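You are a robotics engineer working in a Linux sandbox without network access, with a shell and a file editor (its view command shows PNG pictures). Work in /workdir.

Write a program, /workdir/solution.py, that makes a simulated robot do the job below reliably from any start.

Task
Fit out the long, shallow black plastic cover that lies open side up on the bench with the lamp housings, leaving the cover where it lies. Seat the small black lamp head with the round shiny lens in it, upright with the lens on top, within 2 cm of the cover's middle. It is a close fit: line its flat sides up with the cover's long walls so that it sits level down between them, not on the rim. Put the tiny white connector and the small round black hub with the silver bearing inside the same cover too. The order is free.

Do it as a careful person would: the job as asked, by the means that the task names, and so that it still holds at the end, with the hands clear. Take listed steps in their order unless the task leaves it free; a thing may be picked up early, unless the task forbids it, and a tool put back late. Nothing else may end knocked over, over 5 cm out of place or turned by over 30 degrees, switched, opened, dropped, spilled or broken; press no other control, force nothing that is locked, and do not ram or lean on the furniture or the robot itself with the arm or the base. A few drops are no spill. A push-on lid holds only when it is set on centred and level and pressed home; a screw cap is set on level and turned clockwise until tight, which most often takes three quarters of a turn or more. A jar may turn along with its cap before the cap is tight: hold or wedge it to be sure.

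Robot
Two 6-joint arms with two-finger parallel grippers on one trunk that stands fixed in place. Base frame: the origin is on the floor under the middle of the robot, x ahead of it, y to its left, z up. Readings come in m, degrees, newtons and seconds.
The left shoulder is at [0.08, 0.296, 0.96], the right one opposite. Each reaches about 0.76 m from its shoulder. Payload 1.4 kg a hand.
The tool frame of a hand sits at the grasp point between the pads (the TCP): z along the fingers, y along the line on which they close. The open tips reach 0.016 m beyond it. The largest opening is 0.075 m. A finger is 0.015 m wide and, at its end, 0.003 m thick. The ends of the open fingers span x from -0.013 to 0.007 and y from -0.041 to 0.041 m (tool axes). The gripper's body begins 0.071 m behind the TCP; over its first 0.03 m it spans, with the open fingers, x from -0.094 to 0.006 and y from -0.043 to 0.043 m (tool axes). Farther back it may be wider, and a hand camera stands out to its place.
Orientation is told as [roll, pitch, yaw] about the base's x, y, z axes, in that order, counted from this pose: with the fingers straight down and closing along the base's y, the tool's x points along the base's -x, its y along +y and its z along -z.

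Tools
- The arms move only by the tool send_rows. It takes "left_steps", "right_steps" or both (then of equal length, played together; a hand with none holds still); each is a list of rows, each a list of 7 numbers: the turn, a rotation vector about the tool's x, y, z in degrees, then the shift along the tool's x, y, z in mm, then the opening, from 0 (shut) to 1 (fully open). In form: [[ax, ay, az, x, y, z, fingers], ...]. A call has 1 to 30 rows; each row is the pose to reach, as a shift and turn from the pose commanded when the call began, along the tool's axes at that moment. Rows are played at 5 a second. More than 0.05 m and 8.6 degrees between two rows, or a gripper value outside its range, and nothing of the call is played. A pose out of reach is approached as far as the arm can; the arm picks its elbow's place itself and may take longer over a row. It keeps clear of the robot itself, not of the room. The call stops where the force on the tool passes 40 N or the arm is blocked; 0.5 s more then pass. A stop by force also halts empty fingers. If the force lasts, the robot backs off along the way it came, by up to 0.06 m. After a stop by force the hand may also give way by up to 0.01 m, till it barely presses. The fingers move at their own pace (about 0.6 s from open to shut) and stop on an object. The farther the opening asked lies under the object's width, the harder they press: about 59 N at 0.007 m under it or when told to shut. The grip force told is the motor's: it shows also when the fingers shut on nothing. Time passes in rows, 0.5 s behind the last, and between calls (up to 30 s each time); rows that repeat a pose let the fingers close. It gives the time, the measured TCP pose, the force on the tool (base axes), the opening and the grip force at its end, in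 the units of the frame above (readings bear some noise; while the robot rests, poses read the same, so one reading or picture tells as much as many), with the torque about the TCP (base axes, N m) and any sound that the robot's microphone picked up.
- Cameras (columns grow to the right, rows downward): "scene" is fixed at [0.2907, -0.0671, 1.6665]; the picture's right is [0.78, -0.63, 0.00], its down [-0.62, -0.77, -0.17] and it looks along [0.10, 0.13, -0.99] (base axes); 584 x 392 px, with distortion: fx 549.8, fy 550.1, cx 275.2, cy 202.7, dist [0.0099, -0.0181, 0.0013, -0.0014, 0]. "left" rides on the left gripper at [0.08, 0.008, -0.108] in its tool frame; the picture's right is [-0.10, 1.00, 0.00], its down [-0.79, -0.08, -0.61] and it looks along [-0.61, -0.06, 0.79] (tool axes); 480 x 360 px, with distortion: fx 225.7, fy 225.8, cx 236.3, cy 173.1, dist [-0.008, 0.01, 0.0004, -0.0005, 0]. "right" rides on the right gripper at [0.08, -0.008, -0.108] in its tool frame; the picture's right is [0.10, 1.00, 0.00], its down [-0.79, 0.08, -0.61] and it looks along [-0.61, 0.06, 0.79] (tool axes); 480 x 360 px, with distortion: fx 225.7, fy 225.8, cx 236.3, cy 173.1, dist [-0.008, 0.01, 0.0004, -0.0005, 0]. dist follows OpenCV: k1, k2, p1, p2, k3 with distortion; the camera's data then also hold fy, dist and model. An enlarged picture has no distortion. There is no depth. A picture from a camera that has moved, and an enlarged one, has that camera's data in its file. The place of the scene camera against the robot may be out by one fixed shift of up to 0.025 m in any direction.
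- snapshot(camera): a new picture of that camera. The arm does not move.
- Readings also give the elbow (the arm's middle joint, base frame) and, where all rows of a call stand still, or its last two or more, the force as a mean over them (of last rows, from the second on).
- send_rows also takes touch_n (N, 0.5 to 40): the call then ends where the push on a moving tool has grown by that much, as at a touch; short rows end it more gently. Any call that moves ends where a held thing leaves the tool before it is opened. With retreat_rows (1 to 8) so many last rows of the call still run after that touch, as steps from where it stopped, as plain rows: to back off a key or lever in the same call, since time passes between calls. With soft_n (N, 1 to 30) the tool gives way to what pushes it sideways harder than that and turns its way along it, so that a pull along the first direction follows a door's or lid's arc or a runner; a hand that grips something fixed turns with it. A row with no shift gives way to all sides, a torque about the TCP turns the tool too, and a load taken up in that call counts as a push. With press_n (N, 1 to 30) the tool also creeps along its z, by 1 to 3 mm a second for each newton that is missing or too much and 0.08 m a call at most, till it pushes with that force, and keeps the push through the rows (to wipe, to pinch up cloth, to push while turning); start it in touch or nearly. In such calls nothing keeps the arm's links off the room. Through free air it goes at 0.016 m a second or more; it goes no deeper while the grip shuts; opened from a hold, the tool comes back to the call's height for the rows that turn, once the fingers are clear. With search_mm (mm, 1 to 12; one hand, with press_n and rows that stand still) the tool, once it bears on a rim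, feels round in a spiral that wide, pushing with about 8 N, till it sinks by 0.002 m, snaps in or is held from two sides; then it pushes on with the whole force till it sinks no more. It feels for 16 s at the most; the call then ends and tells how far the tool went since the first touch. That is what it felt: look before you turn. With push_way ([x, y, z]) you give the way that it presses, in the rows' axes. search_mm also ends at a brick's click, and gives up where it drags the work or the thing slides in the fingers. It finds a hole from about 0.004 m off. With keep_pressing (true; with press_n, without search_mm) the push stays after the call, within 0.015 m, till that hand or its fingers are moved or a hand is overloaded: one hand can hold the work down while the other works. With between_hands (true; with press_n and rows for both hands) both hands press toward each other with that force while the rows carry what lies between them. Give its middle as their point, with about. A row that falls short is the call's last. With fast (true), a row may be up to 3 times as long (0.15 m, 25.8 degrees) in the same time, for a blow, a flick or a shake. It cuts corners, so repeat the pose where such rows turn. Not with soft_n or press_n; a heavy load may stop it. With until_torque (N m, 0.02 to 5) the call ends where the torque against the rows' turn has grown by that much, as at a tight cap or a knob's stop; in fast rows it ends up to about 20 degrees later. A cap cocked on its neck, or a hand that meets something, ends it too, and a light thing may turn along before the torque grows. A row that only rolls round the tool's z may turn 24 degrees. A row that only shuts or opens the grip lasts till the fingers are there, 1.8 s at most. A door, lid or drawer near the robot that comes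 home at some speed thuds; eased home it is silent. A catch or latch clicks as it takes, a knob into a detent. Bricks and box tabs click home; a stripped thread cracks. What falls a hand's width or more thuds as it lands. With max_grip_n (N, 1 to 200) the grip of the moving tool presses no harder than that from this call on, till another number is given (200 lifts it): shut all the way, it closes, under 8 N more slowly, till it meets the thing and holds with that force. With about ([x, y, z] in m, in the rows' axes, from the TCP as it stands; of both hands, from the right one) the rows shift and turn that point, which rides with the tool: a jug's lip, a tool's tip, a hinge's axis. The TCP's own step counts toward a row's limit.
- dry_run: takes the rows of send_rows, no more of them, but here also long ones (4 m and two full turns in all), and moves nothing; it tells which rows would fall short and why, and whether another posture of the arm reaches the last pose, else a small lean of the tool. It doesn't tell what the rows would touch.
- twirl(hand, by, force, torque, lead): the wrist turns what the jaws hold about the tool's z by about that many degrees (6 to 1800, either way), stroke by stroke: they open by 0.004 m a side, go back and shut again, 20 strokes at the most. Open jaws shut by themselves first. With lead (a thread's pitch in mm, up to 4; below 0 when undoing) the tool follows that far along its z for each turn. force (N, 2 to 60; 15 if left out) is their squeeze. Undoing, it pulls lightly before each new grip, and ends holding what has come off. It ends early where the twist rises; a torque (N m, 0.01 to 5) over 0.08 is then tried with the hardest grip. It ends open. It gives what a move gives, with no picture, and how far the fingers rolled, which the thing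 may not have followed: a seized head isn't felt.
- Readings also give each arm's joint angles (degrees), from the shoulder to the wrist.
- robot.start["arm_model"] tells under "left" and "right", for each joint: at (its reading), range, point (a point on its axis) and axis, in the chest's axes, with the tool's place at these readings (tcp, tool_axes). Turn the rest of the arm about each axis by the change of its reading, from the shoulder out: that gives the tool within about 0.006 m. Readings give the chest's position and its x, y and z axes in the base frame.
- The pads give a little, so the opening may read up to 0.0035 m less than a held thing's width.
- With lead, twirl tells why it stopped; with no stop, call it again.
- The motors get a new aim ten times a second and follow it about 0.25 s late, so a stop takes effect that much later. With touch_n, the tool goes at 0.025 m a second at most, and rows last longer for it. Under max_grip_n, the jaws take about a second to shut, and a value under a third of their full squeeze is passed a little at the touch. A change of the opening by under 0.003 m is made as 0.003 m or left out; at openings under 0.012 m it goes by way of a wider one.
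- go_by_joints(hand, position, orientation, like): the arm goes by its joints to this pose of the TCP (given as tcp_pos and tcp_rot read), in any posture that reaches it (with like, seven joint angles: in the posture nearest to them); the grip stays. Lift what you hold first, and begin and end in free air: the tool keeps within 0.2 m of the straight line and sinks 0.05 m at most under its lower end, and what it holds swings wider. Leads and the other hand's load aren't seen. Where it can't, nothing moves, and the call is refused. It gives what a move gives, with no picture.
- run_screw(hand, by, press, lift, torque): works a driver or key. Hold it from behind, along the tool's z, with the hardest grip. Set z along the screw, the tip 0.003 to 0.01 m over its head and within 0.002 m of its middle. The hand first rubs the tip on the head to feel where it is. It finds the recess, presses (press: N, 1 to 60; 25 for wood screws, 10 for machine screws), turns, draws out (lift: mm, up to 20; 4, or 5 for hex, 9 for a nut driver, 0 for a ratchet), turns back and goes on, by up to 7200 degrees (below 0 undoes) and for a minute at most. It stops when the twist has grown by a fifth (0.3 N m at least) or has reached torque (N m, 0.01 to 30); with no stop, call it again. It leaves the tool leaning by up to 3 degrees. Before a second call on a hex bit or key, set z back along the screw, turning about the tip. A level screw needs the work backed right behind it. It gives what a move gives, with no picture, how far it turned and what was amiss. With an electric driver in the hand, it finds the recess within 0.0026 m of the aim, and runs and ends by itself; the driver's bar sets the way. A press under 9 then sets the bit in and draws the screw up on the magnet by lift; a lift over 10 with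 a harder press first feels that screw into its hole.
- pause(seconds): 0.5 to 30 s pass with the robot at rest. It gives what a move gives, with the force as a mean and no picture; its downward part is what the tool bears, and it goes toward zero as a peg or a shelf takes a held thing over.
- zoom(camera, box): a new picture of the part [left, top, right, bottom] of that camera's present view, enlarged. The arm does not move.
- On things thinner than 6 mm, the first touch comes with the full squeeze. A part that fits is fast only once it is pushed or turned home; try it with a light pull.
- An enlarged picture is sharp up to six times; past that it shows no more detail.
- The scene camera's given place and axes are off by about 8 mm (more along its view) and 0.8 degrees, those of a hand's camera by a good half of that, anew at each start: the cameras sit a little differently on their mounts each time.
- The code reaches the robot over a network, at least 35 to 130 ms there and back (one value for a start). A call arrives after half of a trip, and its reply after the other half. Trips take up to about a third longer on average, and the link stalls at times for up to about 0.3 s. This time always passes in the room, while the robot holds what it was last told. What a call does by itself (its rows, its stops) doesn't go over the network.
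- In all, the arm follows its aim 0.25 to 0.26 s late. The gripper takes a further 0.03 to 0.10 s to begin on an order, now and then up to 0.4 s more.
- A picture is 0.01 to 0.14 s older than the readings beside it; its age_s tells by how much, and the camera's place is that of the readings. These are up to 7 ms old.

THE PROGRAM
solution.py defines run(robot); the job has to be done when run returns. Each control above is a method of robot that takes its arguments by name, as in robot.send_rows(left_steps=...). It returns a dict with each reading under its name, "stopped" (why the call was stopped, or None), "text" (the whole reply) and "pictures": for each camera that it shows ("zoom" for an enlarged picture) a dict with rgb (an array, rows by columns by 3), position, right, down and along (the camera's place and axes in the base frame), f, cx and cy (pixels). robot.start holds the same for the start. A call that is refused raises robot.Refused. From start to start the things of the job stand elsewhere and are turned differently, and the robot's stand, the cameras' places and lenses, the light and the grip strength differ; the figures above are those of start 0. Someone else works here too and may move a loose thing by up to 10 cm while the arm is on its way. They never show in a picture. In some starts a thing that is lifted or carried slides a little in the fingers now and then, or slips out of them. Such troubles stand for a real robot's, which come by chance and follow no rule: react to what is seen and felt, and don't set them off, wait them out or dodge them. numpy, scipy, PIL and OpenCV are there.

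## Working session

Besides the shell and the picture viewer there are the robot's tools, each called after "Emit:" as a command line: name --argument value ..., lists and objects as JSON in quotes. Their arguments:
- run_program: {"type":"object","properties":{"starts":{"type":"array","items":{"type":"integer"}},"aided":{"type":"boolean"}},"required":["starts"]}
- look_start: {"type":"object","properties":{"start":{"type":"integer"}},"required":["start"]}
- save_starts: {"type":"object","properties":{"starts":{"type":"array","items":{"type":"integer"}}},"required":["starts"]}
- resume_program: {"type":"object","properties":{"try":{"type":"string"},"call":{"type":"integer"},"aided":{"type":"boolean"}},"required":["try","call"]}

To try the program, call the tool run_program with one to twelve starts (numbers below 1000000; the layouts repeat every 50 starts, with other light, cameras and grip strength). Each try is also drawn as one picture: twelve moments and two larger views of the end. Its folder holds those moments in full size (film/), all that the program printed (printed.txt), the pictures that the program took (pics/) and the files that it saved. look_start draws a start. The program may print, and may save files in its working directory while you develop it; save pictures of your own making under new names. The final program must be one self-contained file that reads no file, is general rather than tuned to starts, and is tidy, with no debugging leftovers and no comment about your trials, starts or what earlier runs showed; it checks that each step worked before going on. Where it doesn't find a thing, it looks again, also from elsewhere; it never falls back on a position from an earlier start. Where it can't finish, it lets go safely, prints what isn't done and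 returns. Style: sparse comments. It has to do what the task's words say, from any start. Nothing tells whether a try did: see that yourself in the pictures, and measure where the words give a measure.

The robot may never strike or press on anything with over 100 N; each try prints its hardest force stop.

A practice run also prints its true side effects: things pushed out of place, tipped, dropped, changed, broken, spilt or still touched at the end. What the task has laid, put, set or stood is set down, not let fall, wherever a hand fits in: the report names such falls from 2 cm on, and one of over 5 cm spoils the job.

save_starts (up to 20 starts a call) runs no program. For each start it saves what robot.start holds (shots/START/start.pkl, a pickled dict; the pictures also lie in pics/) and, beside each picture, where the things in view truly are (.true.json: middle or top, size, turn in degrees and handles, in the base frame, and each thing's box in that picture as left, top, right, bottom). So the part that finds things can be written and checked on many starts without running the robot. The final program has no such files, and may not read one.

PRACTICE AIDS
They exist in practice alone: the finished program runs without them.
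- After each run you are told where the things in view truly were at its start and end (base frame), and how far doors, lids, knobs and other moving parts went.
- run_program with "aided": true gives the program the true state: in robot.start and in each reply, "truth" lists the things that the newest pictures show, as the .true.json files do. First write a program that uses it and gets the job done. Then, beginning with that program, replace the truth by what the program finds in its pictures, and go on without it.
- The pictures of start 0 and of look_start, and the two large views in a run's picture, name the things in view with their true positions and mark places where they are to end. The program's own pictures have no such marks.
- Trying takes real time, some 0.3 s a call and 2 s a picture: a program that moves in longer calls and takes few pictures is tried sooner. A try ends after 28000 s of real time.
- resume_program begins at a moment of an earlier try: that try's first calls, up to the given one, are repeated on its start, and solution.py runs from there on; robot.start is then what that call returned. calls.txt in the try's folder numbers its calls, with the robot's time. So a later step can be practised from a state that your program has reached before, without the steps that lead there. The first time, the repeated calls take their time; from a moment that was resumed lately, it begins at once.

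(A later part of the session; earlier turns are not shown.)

View /workdir/v/m1.png

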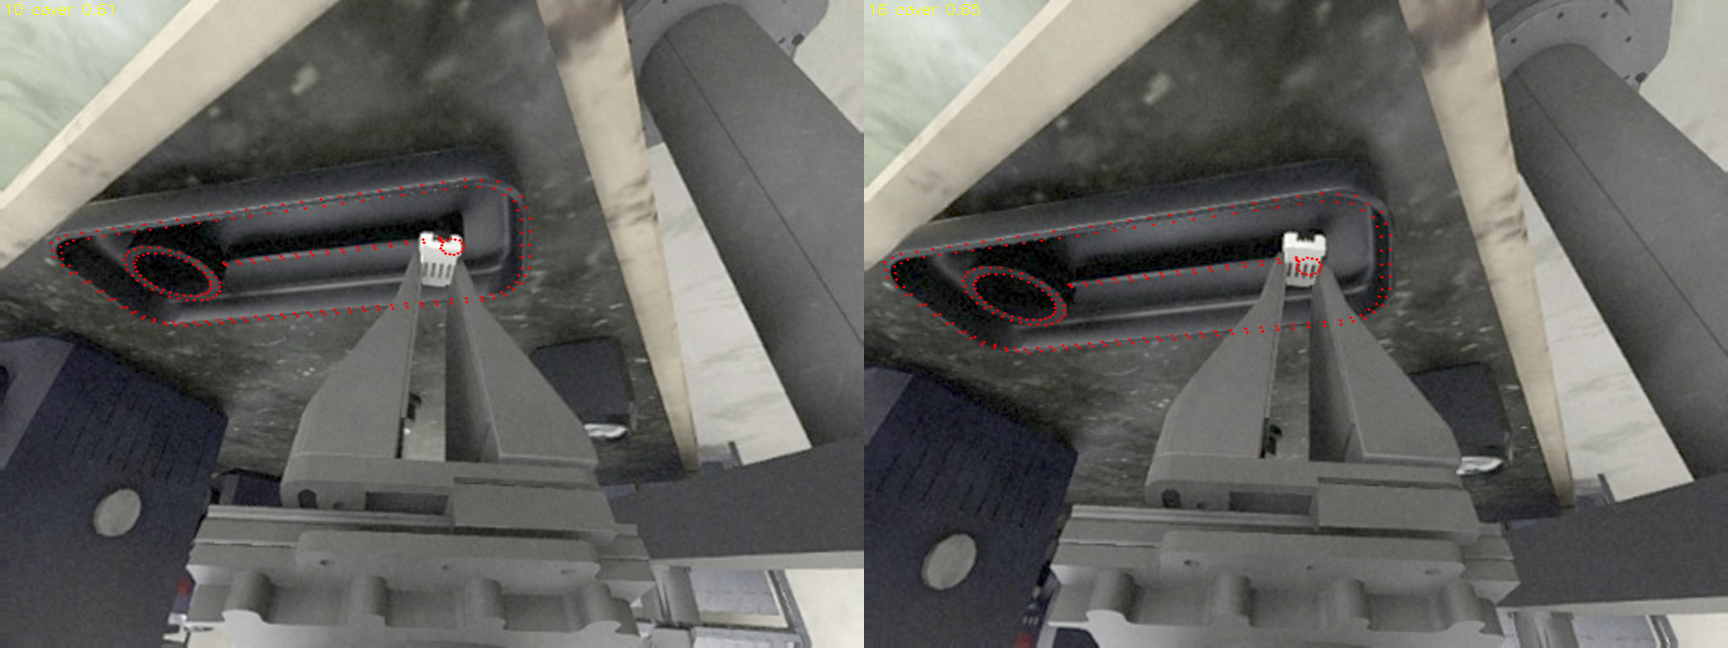

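```bash
cd /workdir; wc -l src/*; cat src/a_geometry.py src/b_shapes.py src/c_vision.py
```

```text
  162 src/a_geometry.py
   98 src/b_shapes.py
  297 src/c_vision.py
  144 src/d_bench.py
  149 src/e_arm.py
  105 src/f_scene.py
  171 src/g_plan.py
  218 src/h_job.py
   96 src/z_debug.py
 1440 total
"""Seats the lamp head in the open cover and puts the hub and the connector in beside it.

The scene camera maps the bench and finds the parts. A hand camera finds its own true
pose in that map from the bench's speckle, and steers the hand by what it sees.
"""
from collections import namedtuple

import cv2
import numpy as np
from scipy.spatial import ConvexHull
from scipy.spatial.transform import Rotation

MM = 0.001
DEG = np.pi / 180
BENCH = 0.75
FLOOR, RIB, RING, RIM = 3 * MM, 13 * MM, 17 * MM, 22 * MM
FULL_OPENING = 75 * MM
SIDE = {"left": 1, "right": -1}


class Setback(Exception):
    """A step did not go as planned: look again and plan anew."""


# ---------------------------------------------------------------- geometry

def pose(rotation=None, position=(0, 0, 0)):
    T = np.eye(4)
    if rotation is not None:
        T[:3, :3] = rotation
    T[:3, 3] = position
    return T


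def turn(vector):
    return Rotation.from_rotvec(vector).as_matrix()


def turn_between(A, B):
    """Rotation vector from pose A to pose B, in base axes."""
    return Rotation.from_matrix(B[:3, :3] @ A[:3, :3].T).as_rotvec()


def inverse(T):
    return np.linalg.inv(T)


def apply(T, points):
    return np.asarray(points) @ T[:3, :3].T + T[:3, 3]


def shifted(T, shift):
    return pose(T[:3, :3], T[:3, 3] + shift)


def raised(T, height):
    return shifted(T, (0, 0, height))


def nudged(T, twists):
    """T turned about its own origin and shifted by each twist (turn, shift), in base axes."""
    twists = np.asarray(twists)
    out = np.tile(np.eye(4), twists.shape[:-1] + (1, 1))
    out[..., :3, :3] = turn(twists[..., :3]) @ T[:3, :3]
    out[..., :3, 3] = T[:3, 3] + twists[..., 3:]
    return out


def between(A, B, share):
    return nudged(A, share * np.r_[turn_between(A, B), B[:3, 3] - A[:3, 3]])


def upright(x, y, yaw, z=BENCH):
    return pose(turn([0, 0, yaw]), (x, y, z))


def yaw_of(T):
    return np.arctan2(T[1, 0] - T[0, 1], T[0, 0] + T[1, 1])


def tilt_of(T):
    return np.arccos(np.clip(T[2, 2], -1, 1))


def wrapped(angle, period=2 * np.pi):
    return (angle + period / 2) % period - period / 2


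def distance(A, B):
    return np.linalg.norm(A[:3, 3] - B[:3, 3])


def skew(v):
    return np.cross(np.eye(3), v)


def spread(tilt=0.0, yaw=0.0, across=0.0, height=0.0):
    """Covariance of a twist, from standard deviations in degrees and mm."""
    return np.diag(np.square([tilt * DEG, tilt * DEG, yaw * DEG, across * MM, across * MM, height * MM]))


def recentred(cov, arm):
    """The same uncertainty told about a point that lies `arm` away."""
    A = np.eye(6)
    A[3:, :3] = -skew(arm)
    return A @ cov @ A.T


FINGERS_DOWN = np.diag([-1.0, 1.0, -1.0])


def tool_pose(position, heading, lean, roll=0.0):
    """The fingers point down, leaning by `lean` toward `heading`, and close across that."""
    return pose(Rotation.from_euler("xyz", [roll, -lean, heading]).as_matrix() @ FINGERS_DOWN, position)


def angles_of(T):
    return Rotation.from_matrix(T[:3, :3] @ FINGERS_DOWN).as_euler("xyz")


# ---------------------------------------------------------------- arm kinematics

SHOULDER_OFFSET, UPPER_ARM, FOREARM, WRIST = 0.02, 0.264, 0.2522, 0.074
TCP_FROM_WRIST = np.array([0.044, 0.0, 0.1663])


def arm_base(hand):
    return np.array([0.06, 0.3 * SIDE[hand], 0.96])


def joints_for(hand, T):
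    """Azimuth, shoulder, elbow, wrist pitch, swing and roll for a tool pose, and the arm's span."""
    wrist = T[:3, 3] - T[:3, :3] @ TCP_FROM_WRIST - arm_base(hand)
    azimuth = np.arctan2(wrist[1], wrist[0])
    local = turn([0, 0, -azimuth]) @ T[:3, :3] @ FINGERS_DOWN
    pitch, swing, roll = Rotation.from_matrix(local).as_euler("YXZ")
    out = np.hypot(wrist[0], wrist[1]) - SHOULDER_OFFSET + WRIST * np.sin(pitch)
    up = wrist[2] + WRIST * np.cos(pitch)
    span = np.hypot(out, up)
    at_shoulder = np.arccos(np.clip((UPPER_ARM**2 + span**2 - FOREARM**2) / (2 * UPPER_ARM * span), -1, 1))
    at_elbow = np.arccos(np.clip((UPPER_ARM**2 + FOREARM**2 - span**2) / (2 * UPPER_ARM * FOREARM), -1, 1))
    shoulder, elbow = np.arctan2(up, out) + at_shoulder, np.pi - at_elbow
    return np.array([azimuth, shoulder, elbow, pitch + shoulder - elbow, swing, roll]), span


def pose_for(hand, joints):
    azimuth, shoulder, elbow, bend, swing, roll = joints
    pitch = bend - shoulder + elbow
    out = UPPER_ARM * np.cos(shoulder) + FOREARM * np.cos(shoulder - elbow) - WRIST * np.sin(pitch)
    up = UPPER_ARM * np.sin(shoulder) + FOREARM * np.sin(shoulder - elbow) - WRIST * np.cos(pitch)
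    about = turn([0, 0, azimuth])
    R = about @ Rotation.from_euler("YXZ", [pitch, swing, roll]).as_matrix() @ FINGERS_DOWN
    return pose(R, arm_base(hand) + about @ [out + SHOULDER_OFFSET, 0, up] + R @ TCP_FROM_WRIST)


def strain(hand, T):
    """0 for an easy posture, 1 at the edge of what the arm does well, more beyond it."""
    (_, _, elbow, bend, swing, roll), span = joints_for(hand, T)
    return max(0.0, (span - 0.46) / 0.04, (elbow / DEG - 135) / 18, (bend / DEG + 4) / 12,
               (abs(swing) / DEG - 35) / 30, (abs(roll) / DEG - 60) / 48)


# ---------------------------------------------------------------- shapes (in mm)

def circle(radius, x=0.0, n=16):
    a = np.arange(n) * 2 * np.pi / n
    return np.c_[x + radius * np.cos(a), radius * np.sin(a)]


def oblong(half_x, half_y, corner=0.0, n=2, x=0.0):
    """A rectangle whose corners are cut (n = 2) or rounded (n > 2)."""
    quarters = enumerate([(1, 1), (-1, 1), (-1, -1), (1, -1)])
    return np.array([(x + sx * (half_x - corner) + corner * np.cos(a), sy * (half_y - corner) + corner * np.sin(a))
                     for k, (sx, sy) in quarters for a in (k + np.linspace(0, 1, n)) * np.pi / 2])


def at_height(outline, z):
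    return np.c_[outline, np.full(len(outline), z)]


def loop(outline, z, sign=0):
    """Edges round an outline; the sign is 1 where the inside is lighter, -1 where it is darker."""
    points = at_height(outline, z)
    return [(a, b, sign) for a, b in zip(points, np.roll(points, -1, 0))]


def uprights(outline, low, high):
    return [(a, b, 0) for a, b in zip(at_height(outline, low), at_height(outline, high))]


def prism(outline, low, high):
    return np.r_[at_height(outline, low), at_height(outline, high)]


class Shape:
    """Edges to match in a picture, and convex solids that hide what lies behind them."""

    def __init__(self, edges, solids, piece=14, contrast=0.04):
        self.contrast = contrast
        cut = []
        for a, b, sign in edges:
            if np.linalg.norm(b - a) > 0.5:
                points = np.linspace(a, b, max(1, round(np.linalg.norm(b - a) / piece)) + 1) * MM
                cut += [((p, q), sign) for p, q in zip(points, points[1:])]
        self.edges = np.array([edge for edge, _ in cut])
        self.signs = np.array([sign for _, sign in cut])
        self.solids = [points * MM for points in solids]
        self.faces = [np.unique(ConvexHull(points).equations.round(6), axis=0) for points in self.solids]

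    def hides(self, T, points, eye):
        points, eye = apply(inverse(T), points), apply(inverse(T), eye)
        rays = (eye - points) / np.linalg.norm(eye - points, axis=1, keepdims=True)
        hidden = np.zeros(len(points), bool)
        for faces in self.faces:
            rate = rays @ faces[:, :3].T + 1e-12
            meet = -(points @ faces[:, :3].T + faces[:, 3] + 0.2 * MM) / rate
            hidden |= np.where(rate < 0, meet, 0).max(1) < np.where(rate > 0, meet, np.inf).min(1)
        return hidden


def cover_shape():
    outer, inner = oblong(100, 35, 21, 4), oblong(97, 32, 18, 4)
    ring, post, rib = circle(20, 60), circle(4.8, -70, 8), oblong(50, 1, x=-15)
    edges = (loop(outer, 21.3) + loop(inner, 21.3) + loop(ring, 17, 1) + loop(circle(16, 60), 17, -1)
             + loop(post, 18, 1) + loop(rib, 13, 1))
    walls = [prism(np.array([outer[k], outer[k - 1], inner[k - 1], inner[k]]), 0, 21.3) for k in range(len(outer))]
    return Shape(edges, walls + [prism(ring, 0, 17), prism(post, 0, 18)])


def lamp_shape():
    body, bezel = oblong(27.8, 27.8, 4.8), circle(25, n=20)
    edges = (loop(body, 4) + loop(body, 45) + uprights(body, 4, 45) + loop(bezel, 56)
             + loop(circle(20.6, n=20), 51.5, 1))
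    return Shape(edges, [np.r_[prism(body, 0, 45), at_height(oblong(24, 24, 4), 51)]])


def hub_shape():
    flange, body, bearing = circle(20), circle(15.3), circle(11)
    edges = loop(flange, 0, -1) + loop(flange, 7.7) + loop(body, 22) + loop(bearing, 28.7, 1) * 3
    return Shape(edges, [prism(flange, 0, 7.7), prism(body, 0, 22), prism(bearing, 0, 28.7)])


def connector_shape():
    return Shape([], [prism(oblong(8.5, 6), 0, 6)])


def hand_shape(opening):
    edges, solids = [], []
    for side in (-1, 1):
        def point(thickness, z, x=6.0):
            return np.array([x, side * (opening / MM / 2 + thickness), z])
        outline = [point(0.3, -14), point(0, 15.5), point(1.8, 15.5), point(6.2, -10.8), point(23.2, -52.8)]
        edges += [(a, b, 0) for a, b in zip(outline, outline[1:])] + [(outline[1], outline[2], 0)] * 3
        solids.append(np.array(outline + [point(0, -53), point(0, 15.5, -3), point(0, -53, -75), point(23, -53, -75)]))
    return Shape(edges, solids + [prism(oblong(50, opening / MM / 2 + 30, x=-44), -100, -53)], piece=9)


SHAPES = {"cover": cover_shape(), "lamp": lamp_shape(), "hub": hub_shape(), "connector": connector_shape()}


# ---------------------------------------------------------------- pictures

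def blurred(image, sigma):
    return cv2.GaussianBlur(image, (0, 0), sigma)


def disc(radius):
    return cv2.getStructuringElement(cv2.MORPH_ELLIPSE, (2 * int(radius) + 1,) * 2)


class View:
    """A picture without distortion, and the pose of the camera that took it."""

    def __init__(self, rgb, f, centre, T, times=1):
        self.rgb, self.f, self.centre, self.T = rgb.astype(np.float32), f, np.asarray(centre), T
        self.size, self.times = rgb.shape[1::-1], times
        self.light = np.log(self.rgb @ np.full(3, 1 / 3, np.float32) + 8)
        self.doubt = spread()
        self.slopes = {}

    @classmethod
    def of(cls, picture):
        axes = Rotation.from_matrix(np.c_[picture["right"], picture["down"], picture["along"]]).as_matrix()
        rgb, f, cx, cy = picture["rgb"], picture["f"], picture["cx"] - 0.5, picture["cy"] - 0.5
        if "dist" in picture:
            lens, ideal = (np.array([[f, 0, cx], [0, fy, cy], [0, 0, 1]]) for fy in (picture.get("fy", f), f))
            maps = cv2.initUndistortRectifyMap(lens, np.array(picture["dist"], float), None, ideal,
                                               rgb.shape[1::-1], cv2.CV_32FC1)
            rgb = cv2.remap(rgb, *maps, cv2.INTER_CUBIC, borderMode=cv2.BORDER_REPLICATE)
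        return cls(rgb, f, (cx, cy), pose(axes, picture["position"]))

    @property
    def eye(self):
        return self.T[:3, 3]

    def project(self, points):
        local = apply(inverse(self.T), points)
        return local[..., :2] / np.maximum(local[..., 2:], 0.01) * self.f + self.centre

    def shows(self, points, margin=2):
        pixels = self.project(points)
        return np.all((pixels > margin) & (pixels < np.subtract(self.size, 1 + margin)), axis=-1)

    def rays(self, pixels):
        return np.insert((pixels - self.centre) / self.f, 2, 1, axis=-1) @ self.T[:3, :3].T

    def on_level(self, pixels, z):
        rays = self.rays(pixels)
        return self.eye + rays * (z - self.eye[2]) / np.minimum(rays[..., 2:], -1e-3)

    def homography(self, z):
        """From (x, y) on the level plane at height z to pixels."""
        back = inverse(self.T)[:3]
        lens = np.array([[self.f, 0, self.centre[0]], [0, self.f, self.centre[1]], [0, 0, 1]])
        return lens @ np.c_[back[:, 0], back[:, 1], back[:, 2] * z + back[:, 3]]

    def slope(self, sigma):
        sigma = 0.7 * 1.5 ** int(np.clip(round(np.log(sigma / 0.7) / np.log(1.5)), 0, 6))
        if sigma not in self.slopes:
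            soft = blurred(self.light, sigma)
            self.slopes[sigma] = cv2.merge([cv2.Sobel(soft, -1, *order, scale=sigma / 8) for order in ((1, 0), (0, 1))])
        return self.slopes[sigma]

    def silhouette(self, shape, T):
        mask = np.zeros(self.size[::-1], np.uint8)
        for solid in shape.solids:
            cv2.fillConvexPoly(mask, cv2.convexHull(self.project(apply(T, solid)).round().astype(np.int32)), 1)
        return mask


def tints(rgb):
    """How much more blue than yellow, and more green than red, a colour is."""
    red, green, blue = cv2.split(np.log(rgb + 8))
    return blue - (red + green) / 2, green - red


def snapshot(robot, camera):
    return View.of(robot.snapshot(camera=camera)["pictures"][camera])


def zoom(robot, camera, box):
    return View.of(robot.zoom(camera=camera, box=[int(v) for v in box])["pictures"]["zoom"])


def close_up(robot, camera, view, shape, T, margin):
    """An enlarged picture of a thing that `view` shows, or the view itself if there is no gain."""
    pixels = view.project(apply(T, np.concatenate(shape.solids)))
    pad = margin * view.f / distance(view.T, T)
    ends = np.array([pixels.min(0) - pad, pixels.max(0) + pad]) / view.times
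    size = np.array(view.size) / view.times
    half = np.maximum((ends[1] - ends[0]) / size, 1 / 6).max() * size / 2
    if half[0] > 0.48 * size[0]:
        return view
    middle = np.clip(ends.mean(0), half, size - half)
    near = zoom(robot, camera, [*(middle - half), *(middle + half)])
    near.T, near.doubt = view.T, view.doubt
    return near


def stitched(whole, tiles, times):
    """One sharp picture from enlarged parts, each brought to the exposure of the whole."""
    size, f, centre = np.multiply(whole.size, times), whole.f * times, (whole.centre + 0.5) * times - 0.5
    coarse = cv2.resize(whole.rgb, size)
    total, weight = coarse * 1e-3, np.full(size[::-1], 1e-3, np.float32)
    for tile in tiles:
        scale = f / tile.f
        corner = centre - scale * tile.centre
        low = np.maximum(corner, 0).astype(int)
        high = np.minimum(corner + scale * np.array(tile.size), size).astype(int)
        region = np.s_[low[1]:high[1], low[0]:high[0]]
        inset = cv2.distanceTransform(np.pad(np.ones(np.subtract(tile.size[::-1], 4), np.uint8), 2), cv2.DIST_L2, 3)
        part, share = (cv2.warpAffine(image, np.c_[scale * np.eye(2), corner - low], high - low)
                       for image in (tile.rgb, inset))
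        usable = (share > 2) & (part[..., 1] < 200) & (coarse[region][..., 1] < 200)
        gain = (coarse[region][..., 1][usable].sum() + 1) / (part[..., 1][usable].sum() + 1)
        total[region] += np.where(part > 245, np.maximum(part * gain, coarse[region]), part * gain) * share[..., None]
        weight[region] += share
    return View(total / weight[..., None], f, centre, whole.T, times)


def mosaic(robot, camera, times):
    whole = snapshot(robot, camera)
    size = np.array(whole.size)
    part = size * 1.07 / times
    corners = [(size - part) * (i, j) / (times - 1) for j in range(times) for i in range(times)]
    return stitched(whole, [zoom(robot, camera, [*corner, *(corner + part)]) for corner in corners], times)


class Raster:
    """A top-down grid over the space in front of the robot."""

    def __init__(self, cell):
        self.cell, self.origin = cell, np.array([0.16, -0.5])
        self.size = (round(0.8 / cell), round(1.2 / cell))
        self.to_metres = np.array([[cell, 0, self.origin[0]], [0, cell, self.origin[1]], [0, 0, 1]])

    def index(self, points):
        return (np.asarray(points)[..., :2] - self.origin) / self.cell

    def position(self, index):
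        return self.origin + np.asarray(index) * self.cell

    def read(self, image, points):
        index = np.clip(self.index(points).round().astype(int), 0, np.subtract(self.size, 1))
        return image[index[..., 1], index[..., 0]]

    def rectify(self, view, image, z, outside=None):
        border = {"borderMode": cv2.BORDER_REPLICATE} if outside is None else {"borderValue": outside}
        return cv2.warpPerspective(image, view.homography(z) @ self.to_metres, self.size,
                                   flags=cv2.INTER_LINEAR | cv2.WARP_INVERSE_MAP, **border)

    def smooth(self, view, image, z):
        pixels_per_cell = self.cell * view.f / (view.eye[2] - z)
        return self.rectify(view, blurred(image, max(0.5, 0.4 * pixels_per_cell)), z)

    def seen(self, view, z):
        return self.project(view, np.ones(view.size[::-1], np.uint8), z)

    def project(self, view, mask, z):
        """The cells at height z that fall on a picture's mask."""
        u, v = np.arange(view.size[0]), np.arange(view.size[1])[:, None]
        right, down, along = view.T[2, :3]
        falling = (u - view.centre[0]) * right + (v - view.centre[1]) * down + view.f * along < -0.1 * view.f
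        return self.rectify(view, (mask & falling).astype(np.uint8), z, outside=0) > 0

    def outline(self, T, outline):
        mask = np.zeros(self.size[::-1], np.uint8)
        corners = self.index(apply(T, at_height(outline, 0) * MM))
        return cv2.fillConvexPoly(mask, corners.round().astype(np.int32), 1) > 0


FINE, COARSE = Raster(0.8 * MM), Raster(2 * MM)


# ---------------------------------------------------------------- matching shapes

def light_outline(view, shape, T):
    """The edges of a convex white thing as this view sees them: its silhouette."""
    corners = shape.solids[0]
    order = cv2.convexHull(view.project(apply(T, corners)).astype(np.float32), clockwise=True, returnPoints=False)
    points = corners[order.ravel()] / MM
    return Shape([(a, b, 1) for a, b in zip(points, np.roll(points, -1, 0))], [], piece=3, contrast=0.15)


def visible_edges(view, shape, T, others=()):
    middles = apply(T, shape.edges.mean(1))
    visible = view.shows(middles, 5)
    for other, where in [(shape, T), *others]:
        visible &= ~other.hides(where, middles, view.eye)
    return visible


def edge_scores(view, shape, visible, poses, blur):
    """For each pose, how clearly the picture shows the shape's edges there (up to 1)."""
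    edges, signs = shape.edges[visible], shape.signs[visible]
    lengths = np.linalg.norm(edges[:, 1] - edges[:, 0], axis=1)
    local = (inverse(view.T) @ poses)[:, :3].astype(np.float32)
    x, y, z = (local @ np.insert(edges.reshape(-1, 3), 3, 1, axis=1).T.astype(np.float32)).transpose(1, 0, 2)
    u, v = x / z * float(view.f) + float(view.centre[0]), y / z * float(view.f) + float(view.centre[1])
    run_u, run_v = u[:, 1::2] - u[:, ::2], v[:, 1::2] - v[:, ::2]
    slope = view.slope(blur * view.f / np.linalg.norm(poses[0, :3, 3] - view.eye))
    found = sum(cv2.remap(slope, u[:, ::2] + share * run_u, v[:, ::2] + share * run_v, cv2.INTER_LINEAR)
                for share in (0.1, 0.3, 0.5, 0.7, 0.9)) / 5
    across = (found[..., 0] * run_v - found[..., 1] * run_u) / (np.hypot(run_u, run_v) + 1e-6)
    contrast = np.where(signs == 0, np.abs(across), across * signs)
    return (contrast / (np.abs(contrast) + shape.contrast)) @ lengths / (lengths.sum() + 1e-9)


def search(score, T, cov, trust=150):
    """The likeliest pose near T and its score, by sampling that narrows down from the covariance."""
    random = np.random.default_rng(0)
    values, axes = np.linalg.eigh(cov)
    basis = (axes * np.sqrt(np.abs(values)))[:, values > 1e-10]
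    best, scatter = np.zeros(basis.shape[1]), np.eye(basis.shape[1]) * 1.5
    for count, blur in [(300, 1.5), (150, 1.5), (150, 1.0), (100, 1.0), (80, 1.0), (80, 0.7)] + [(60, 0.7)] * 4:
        trials = np.r_[[best], random.multivariate_normal(best, scatter, count * len(best))]
        scores = score(nudged(T, trials @ basis.T), blur * MM)
        order = np.argsort(0.5 * np.square(trials).sum(1) - trust * scores)
        best, elite = trials[order[0]], trials[order[:6 * len(best)]]
        scatter = (elite - best).T @ (elite - best) / len(elite) + 0.05 * scatter
    return nudged(T, basis @ best), scores[order[0]]


def fit(view, name, T, cov, others=()):
    """The thing's pose in the view, and its score; 0 where too little of it shows."""
    shape = light_outline(view, SHAPES[name], T) if name == "connector" else SHAPES[name]
    visible = visible_edges(view, shape, T, others)
    if visible.sum() < 10:
        return T, 0.0
    return search(lambda poses, blur: edge_scores(view, shape, visible, poses, blur), T, cov)


# ---------------------------------------------------------------- finding things

def peaks(image, count, radius):
    image = image.astype(np.float32)
    for _ in range(count):
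        _, value, _, where = cv2.minMaxLoc(image)
        if value <= 0:
            return
        yield where
        cv2.circle(image, where, int(radius), 0, -1)


def mean_over(image, mask):
    return cv2.filter2D(image, -1, mask.astype(np.float32) / mask.sum())


def light_discs(view, z, radius, area):
    """Places where a light disc of that radius lies in a dark ring."""
    x, y = np.mgrid[-16:17, -16:17] * COARSE.cell
    r, angle = np.hypot(x, y), np.arctan2(x, y)
    light = COARSE.smooth(view, view.light, z)
    sectors = [abs(wrapped(angle - k * np.pi / 2)) < np.pi / 4 for k in range(4)]
    steps = [mean_over(light, sector & (r < radius - MM) & (r > radius / 3))
             - mean_over(light, sector & (abs(r - radius - 4 * MM) < 2 * MM)) for sector in sectors]
    return [COARSE.position(p) for p in peaks((np.mean(steps, 0) + np.min(steps, 0)) * area, 3, 10)]


def white_specks(view, area):
    """Places where a white thing about a centimetre wide lies on something darker."""
    white = cv2.morphologyEx(FINE.smooth(view, view.rgb[..., 2], BENCH + 5 * MM), cv2.MORPH_CLOSE, disc(2))
    small, large = (cv2.morphologyEx(white, cv2.MORPH_OPEN, disc(radius)) for radius in (4, 11))
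    standing_out = blurred(cv2.resize(small - large, COARSE.size, interpolation=cv2.INTER_AREA), 2)
    return [COARSE.position(p) for p in peaks(standing_out * area, 3, 8)]


def bluish_oblongs(view, half_x, half_y, area, band=12 * MM):
    """Places and turns at which an oblong is bluer than a band on each of its sides."""
    blueness = tints(COARSE.smooth(view, view.rgb, BENCH + 15 * MM))[0]
    image = blurred(np.clip(blueness - np.median(blueness[area]), 0, 0.1), 1)[::2, ::2]
    cell = 2 * COARSE.cell
    reach = int(np.hypot(half_x + band, half_y + band) / cell)
    y, x = np.mgrid[-reach:reach + 1, -reach:reach + 1] * cell
    yaws, scores = np.arange(48) * np.pi / 48, []
    for yaw in yaws:
        u, v = x * np.cos(yaw) + y * np.sin(yaw), y * np.cos(yaw) - x * np.sin(yaw)
        inside = (abs(u) < half_x) & (abs(v) < half_y)
        around = (abs(u) < half_x + band) & (abs(v) < half_y + band) & ~inside
        sides = np.array([mean_over(image, around & side) for side in (u > half_x, u < -half_x, v > half_y, v < -half_y)])
        scores.append(mean_over(image, inside) - (sides.mean(0) + sides.max(0)) / 2)
    best = np.argmax(scores, 0)
    return [(COARSE.position(2 * np.array(p)), yaws[best[p[1], p[0]]])
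            for p in peaks(np.max(scores, 0) * area[::2, ::2], 3, half_y / cell)]


def guesses(view, name, area):
    """Rough poses at which the thing may lie."""
    if name == "cover":
        return [upright(*xy, yaw + flip) for xy, yaw in bluish_oblongs(view, 99 * MM, 35 * MM, area) for flip in (0, np.pi)]
    if name == "connector":
        return [upright(*xy, yaw * DEG) for xy in white_specks(view, area) for yaw in range(0, 180, 30)]
    if name == "hub":
        return [upright(*xy, 0) for xy in light_discs(view, BENCH + 29 * MM, 11 * MM, area)]
    return [upright(*xy, yaw * DEG) for xy in light_discs(view, BENCH + 52 * MM, 20.6 * MM, area) for yaw in (0, 30, 60)]
```

```bash
cd /workdir; cat src/d_bench.py src/e_arm.py
```

```text
# ---------------------------------------------------------------- the bench

def grown(mask, radius):
    return cv2.dilate(mask.astype(np.uint8), disc(radius)) > 0


def shrunk(mask, radius):
    return ~grown(~mask, radius)


def blobs(mask):
    """The connected parts of a mask, largest first."""
    count, labels, stats, _ = cv2.connectedComponentsWithStats(mask.astype(np.uint8), connectivity=4)
    return [labels == k + 1 for k in np.argsort(-stats[1:, cv2.CC_STAT_AREA])[:min(count - 1, 8)]]


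def hull(mask):
    points = cv2.findNonZero(mask.astype(np.uint8))
    return cv2.fillConvexPoly(np.zeros(mask.shape, np.uint8), cv2.convexHull(points), 1) > 0


def gaps_to(mask):
    return cv2.distanceTransform((~mask).astype(np.uint8), cv2.DIST_L2, 5).clip(0, 500) * COARSE.cell


class Bench:
    """The mat as the scene camera shows it: its extent, its speckle and what stands on it."""

    def __init__(self, view):
        light = FINE.smooth(view, view.light, BENCH)
        self.speckle = light - blurred(light, 16)
        grain = cv2.resize(np.abs(blurred(light, 1.3) - blurred(light, 5)), COARSE.size, interpolation=cv2.INTER_AREA)
        grainy = cv2.medianBlur((grain > 0.012).astype(np.uint8), 13) > 0
        self.seen = shrunk(COARSE.seen(view, BENCH), 1)
        colour = blurred(COARSE.smooth(view, view.rgb, BENCH), 1.2)
        channels = [*tints(colour), np.log(colour.mean(2) + 8)]
        dark = channels[2] < np.percentile(channels[2][self.seen & grainy], 60)
        blue, green, light = (c - np.median(c[self.seen & grainy & dark]) for c in channels)
        plain = (abs(blue) < 0.1) & (abs(green) < 0.07) & (light < 0.8) & self.seen
        mats = blobs(shrunk(plain & grainy, 5))
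        if not mats:
            raise Setback("the bench's mat is not in view")
        self.mat = hull(grown(mats[0], 7) & plain)
        self.coloured = grown(shrunk(((abs(blue) > 0.2) | (abs(green) > 0.15)) & self.mat & self.seen, 2), 3)
        self.usable = self.mat & self.seen

    def leave_out(self, mask):
        self.usable = shrunk(self.mat & self.seen & ~self.coloured & ~mask, 1)

    def render(self, view):
        """The speckle as this view should show it, and where that is known."""
        big = np.array([[3, 0, 1], [0, 3, 1], [0, 0, 1]]) @ view.homography(BENCH)
        picture = cv2.warpPerspective(self.speckle, big @ FINE.to_metres, (3 * view.size[0], 3 * view.size[1]))
        known = cv2.warpPerspective(self.usable.astype(np.uint8), view.homography(BENCH) @ COARSE.to_metres, view.size)
        pixels = np.stack(np.meshgrid(*map(np.arange, view.size)), -1)
        steep = (pixels - view.centre) @ view.T[2, :2] / view.f + view.T[2, 2] < -0.2
        return cv2.resize(picture, view.size, interpolation=cv2.INTER_AREA), (known > 0) & steep


def detail(image, mask):
    weight = mask.astype(np.float32)
    fine, broad = (blurred(image * weight, sigma) / (blurred(weight, sigma) + 1e-3) for sigma in (1.0, 5.0))
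    return (fine - broad) * weight


def matched_patches(view, bench, hidden, reach, half=14):
    """Points of the mat, and the pixels at which the view shows them."""
    expected, known = bench.render(view)
    known &= ~hidden
    expected, picture = detail(expected, known), detail(view.light, known if reach < 12 else ~hidden)
    picture = np.pad(picture, reach)
    filled = cv2.blur(known.astype(np.float32), (2 * half + 1,) * 2)[half:-half:10, half:-half:10] > 0.7
    spots = np.argwhere(filled) * 10 + half
    here, there = [], []
    for y, x in spots[::1 + len(spots) // 200]:
        window = picture[y - half:y + half + 1 + 2 * reach, x - half:x + half + 1 + 2 * reach]
        match = cv2.matchTemplate(window, expected[y - half:y + half + 1, x - half:x + half + 1], cv2.TM_CCOEFF_NORMED)
        _, top, _, (i, j) = cv2.minMaxLoc(match)
        if top > 0.55 and 0 < min(i, j) and max(i, j) < 2 * reach:
            before, after = match[[j, j - 1], [i - 1, i]], match[[j, j + 1], [i + 1, i]]
            here.append((x, y))
            there.append(np.array([x + i, y + j]) - reach + (before - after) / (2 * (before + after - 2 * top) - 1e-9))
    return view.on_level(np.reshape(here, (-1, 2)), BENCH), np.reshape(there, (-1, 2))


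def locate(view, bench, hidden):
    """Corrects the view's pose and doubt by the mat's speckle. Tells whether that worked."""
    prior, doubt, twist = view.T, view.doubt, np.zeros(6)
    stiffness, random = np.linalg.inv(doubt), np.random.default_rng(0)
    unsure = np.sqrt(doubt[:3, :3].trace() + doubt[3:, 3:].trace() / 0.2**2) * view.f
    for reach in ((50, 16, 6, 4) if unsure > 16 else (26, 8, 4) if unsure > 6 else (11, 4)):
        points, pixels = matched_patches(view, bench, hidden, reach)
        if len(points) < 12:
            break
        noise = max(1.0, reach / 14)
        now = view.project(points)
        moved = [apply(inverse(T), points) for T in nudged(prior, twist + 1e-5 * np.eye(6))]
        slopes = np.stack([p[:, :2] / p[:, 2:] * view.f + view.centre - now for p in moved], -1) / 1e-5
        wanted = pixels - now + slopes @ twist

        def solve(chosen, noise=noise, slopes=slopes, wanted=wanted):
            J, r = slopes[chosen].reshape(-1, 6) / noise, wanted[chosen].ravel() / noise
            cov = np.linalg.inv(J.T @ J + stiffness)
            x = cov @ J.T @ r
            return x, cov, np.linalg.norm(slopes @ x - wanted, axis=1) < 1.5 * noise

        agree = max((solve(random.choice(len(points), 4))[2] for _ in range(150 if reach > 6 else 20)), key=np.sum)
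        for _ in range(3):
            twist, cov, agree = solve(agree)
        if agree.sum() < max(12, 0.25 * len(points)):
            break
        view.T = nudged(prior, twist)
    else:
        view.doubt = cov + spread(tilt=0.15, yaw=0.15, across=0.3, height=0.3)
        return True
    view.T = prior
    return False


class Housings:
    """Where the tall dark-blue lamp housings stand, or may stand unseen behind one."""

    def __init__(self):
        self.blue, self.clear = (np.zeros(COARSE.size[::-1], bool) for _ in range(2))

    @property
    def mask(self):
        return self.blue & ~self.clear

    def add(self, view, bench, hidden):
        size = np.array(view.size) // view.times
        blueness = blurred(tints(cv2.resize(view.rgb, size, interpolation=cv2.INTER_AREA))[0], 1.2)
        on_mat = COARSE.seen(view, BENCH) & bench.usable
        blueness -= np.median(COARSE.rectify(view, cv2.resize(blueness, view.size), BENCH)[on_mat]) if on_mat.any() else 0
        free = ~cv2.resize(hidden.astype(np.uint8), size).astype(bool)
        shapes = np.zeros(size[::-1], bool)
        for blob in blobs(shrunk((blueness > 0.14) & free, 2)):
            if (blueness[blob] > 0.22).sum() > 100:
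                shapes |= hull(grown(blob, 3))
        shapes = cv2.resize(shapes.astype(np.uint8), view.size) > 0
        self.blue |= COARSE.project(view, shapes, BENCH + 5 * MM)
        self.clear |= shrunk(COARSE.project(view, ~shapes & ~hidden, BENCH + 5 * MM), 2)


# ---------------------------------------------------------------- the arms

BRISK, SLOW, GENTLE = 28 * MM, 14 * MM, 5 * MM


def steps_along(path, pace, angle=6 * DEG):
    for A, B in zip(path, path[1:]):
        count = int(max(distance(A, B) / pace, np.linalg.norm(turn_between(A, B)) / angle)) + 1
        yield from (between(A, B, k / count) for k in range(1, count + 1))


class Arm:
    """Moves one hand to poses in the bench's map, whatever its motors read."""

    def __init__(self, robot, hand):
        self.robot, self.hand = robot, hand
        self.take_reading(robot.start)
        self.command = self.read
        self.mount = inverse(self.read) @ View.of(robot.start["pictures"][hand]).T
        self.twist, self.offset = np.eye(3), np.zeros(3)
        self.doubt = spread(tilt=3.5, yaw=3.5, across=14, height=12)
        # Each joint's command must lead by its sag, and by its friction in the way that it moves.
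        self.sag, self.way = np.zeros(6), np.zeros(6)
        self.friction = np.array([0.2, 0.8, 0.35, 0.18, 0.18, 0.18]) * DEG
        self.jaws = 1.0
        self.load = self.grip = None

    def take_reading(self, reply):
        roll, pitch, yaw = np.radians(reply[self.hand + "_tcp_rot"])
        self.read = tool_pose(reply[self.hand + "_tcp_pos"], yaw, -pitch, roll)
        self.opening = reply[self.hand + "_opening"]

    @property
    def pose(self):
        return pose(self.read[:3, :3] @ self.twist, self.read[:3, 3] + self.offset)

    def as_read(self, T):
        return pose(T[:3, :3] @ self.twist.T, T[:3, 3] - self.offset)

    def joints(self, T):
        return joints_for(self.hand, T)[0]

    def strain(self, T):
        return strain(self.hand, self.as_read(T))

    def station(self, azimuth, heading=0.0, lean=25 * DEG):
        """A pose high above everything on the bench."""
        position = arm_base(self.hand) + [0.3 * np.cos(azimuth), 0.3 * np.sin(azimuth), 0.06]
        return tool_pose(position, azimuth + heading, lean)

    def azimuth_of(self, T):
        x, y, _ = T[:3, 3] - arm_base(self.hand)
        return np.arctan2(y, x)

    def send(self, commands, **options):
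        for first in range(0, len(commands), 30):
            batch = commands[first:first + 30]
            moves = [inverse(self.command) @ T for T in batch]
            rows = [[*Rotation.from_matrix(M[:3, :3]).as_rotvec(degrees=True).tolist(), *(M[:3, 3] / MM).tolist(),
                     float(self.jaws)] for M in moves]
            before = self.read
            reply = self.robot.send_rows(**{self.hand + "_steps": rows}, **options)
            self.take_reading(reply)
            way, angle = distance(before, self.read) / MM, np.linalg.norm(turn_between(before, self.read)) / DEG
            slip, drift = 0.2 + way / 200 + angle / 40, 1 + way / 30 + angle / 15
            self.doubt = self.doubt + spread(tilt=slip, yaw=slip, across=drift, height=0.7 * drift)
            self.command = self.read if reply["stopped"] else batch[-1]
            if reply["stopped"]:
                raise Setback(f"the {self.hand} arm stopped: {reply['stopped']}")

    def follow(self, path, pace=SLOW, free=True):
        """Runs through the poses. Moves in free air also teach the joints' sag and friction."""
        start = anchor = self.joints(self.read)
        lead, commands = self.joints(self.command) - start, [self.command]
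        for T in steps_along([self.read] + [self.as_read(T) for T in path], pace):
            q = self.joints(T)
            moving = abs(q - anchor) > 0.08 * DEG
            self.way, anchor = np.where(moving, np.sign(q - anchor), self.way), np.where(moving, q, anchor)
            lead = np.where(moving, self.sag + self.way * self.friction, lead)
            commands.append(pose_for(self.hand, q + lead))
        self.send(list(steps_along(commands, 48 * MM, 8 * DEG)) + commands[-1:])
        if free:
            short = np.clip(q - self.joints(self.read), -0.8 * DEG, 0.8 * DEG) * (abs(anchor - start) > 0.5 * DEG)
            self.sag += 0.4 * short
            self.friction[:2] = np.clip(self.friction + 0.15 * self.way * short, 0.1 * DEG, 1.2 * DEG)[:2]

    def trim(self, point, shift):
        """Moves a point of the hand a little sideways by the wrist alone, which sticks least."""
        q = self.joints(self.command)
        here, *there = (apply(pose_for(self.hand, q + 1e-3 * dq), point)[:2] for dq in [0, *np.eye(6)[3:5]])
        step = np.r_[0, 0, 0, np.linalg.solve(np.transpose(there - here) / 1e-3, shift[:2]), 0]
        way = np.where(abs(step) > 0.1 * DEG, np.sign(step), self.way)
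        self.send([pose_for(self.hand, q + step + (way - self.way) * self.friction)] * 2)
        self.way = way

    def set_jaws(self, opening, **options):
        self.jaws = np.clip(opening / FULL_OPENING, 0, 1)
        self.send([self.command] * 5, **options)

    def swing_to(self, azimuth):
        here = self.azimuth_of(self.pose)
        count = int(abs(azimuth - here) / (15 * DEG)) + 2
        self.follow([self.station(a) for a in np.linspace(here, azimuth, count)], BRISK)

    def park(self):
        """From a pose that is clear of the things, out of the scene camera's way."""
        aside = SIDE[self.hand] * 45 * DEG
        self.swing_to(aside)
        self.command = self.as_read(self.station(aside))
        reply = self.robot.go_by_joints(hand=self.hand, position=self.command[:3, 3].tolist(),
                                        orientation=np.degrees(angles_of(self.command)).tolist())
        self.take_reading(reply)

    def calibrate(self):
        """Finds how the camera sits on the hand from how it sees the fingers."""
        shots = []
        for opening in (0.0, FULL_OPENING / 2, FULL_OPENING):
            self.set_jaws(opening)
            view, shape = zoom(self.robot, self.hand, [125, 115, 355, 287]), hand_shape(self.opening)
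            view.T = self.mount
            shots.append((view, shape, view.shows(shape.edges.mean(1), 5)))
        hand, score = search(lambda poses, blur: np.mean([edge_scores(*shot, poses, blur) for shot in shots], 0),
                             pose(), spread(tilt=0.2, yaw=0.2, across=4.5, height=4.5), trust=300)
        self.mount = inverse(hand) @ self.mount
        return score

    def in_the_way(self):
        parts = [(hand_shape(self.opening), self.pose)]
        return parts + [(SHAPES[self.load], self.pose @ self.grip)] if self.load else parts

    def hidden_in(self, view, things=()):
        """The pixels of a hand picture that show the hand, its load or one of the things."""
        return grown(sum(view.silhouette(*part) for part in [*self.in_the_way(), *things]) > 0, 5)

    def look(self, bench, things):
        """A hand picture with its true pose; that pose also corrects the hand's own."""
        view = snapshot(self.robot, self.hand)
        view.T = self.pose @ self.mount
        arm = view.eye - self.pose[:3, 3]
        view.doubt = recentred(self.doubt, arm)
        if locate(view, bench, self.hidden_in(view, things)):
            self.correct(view.T @ inverse(self.mount))
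            self.doubt = recentred(view.doubt, -arm)
        return view

    def correct(self, T):
        self.twist, self.offset = self.read[:3, :3].T @ T[:3, :3], T[:3, 3] - self.read[:3, 3]
```

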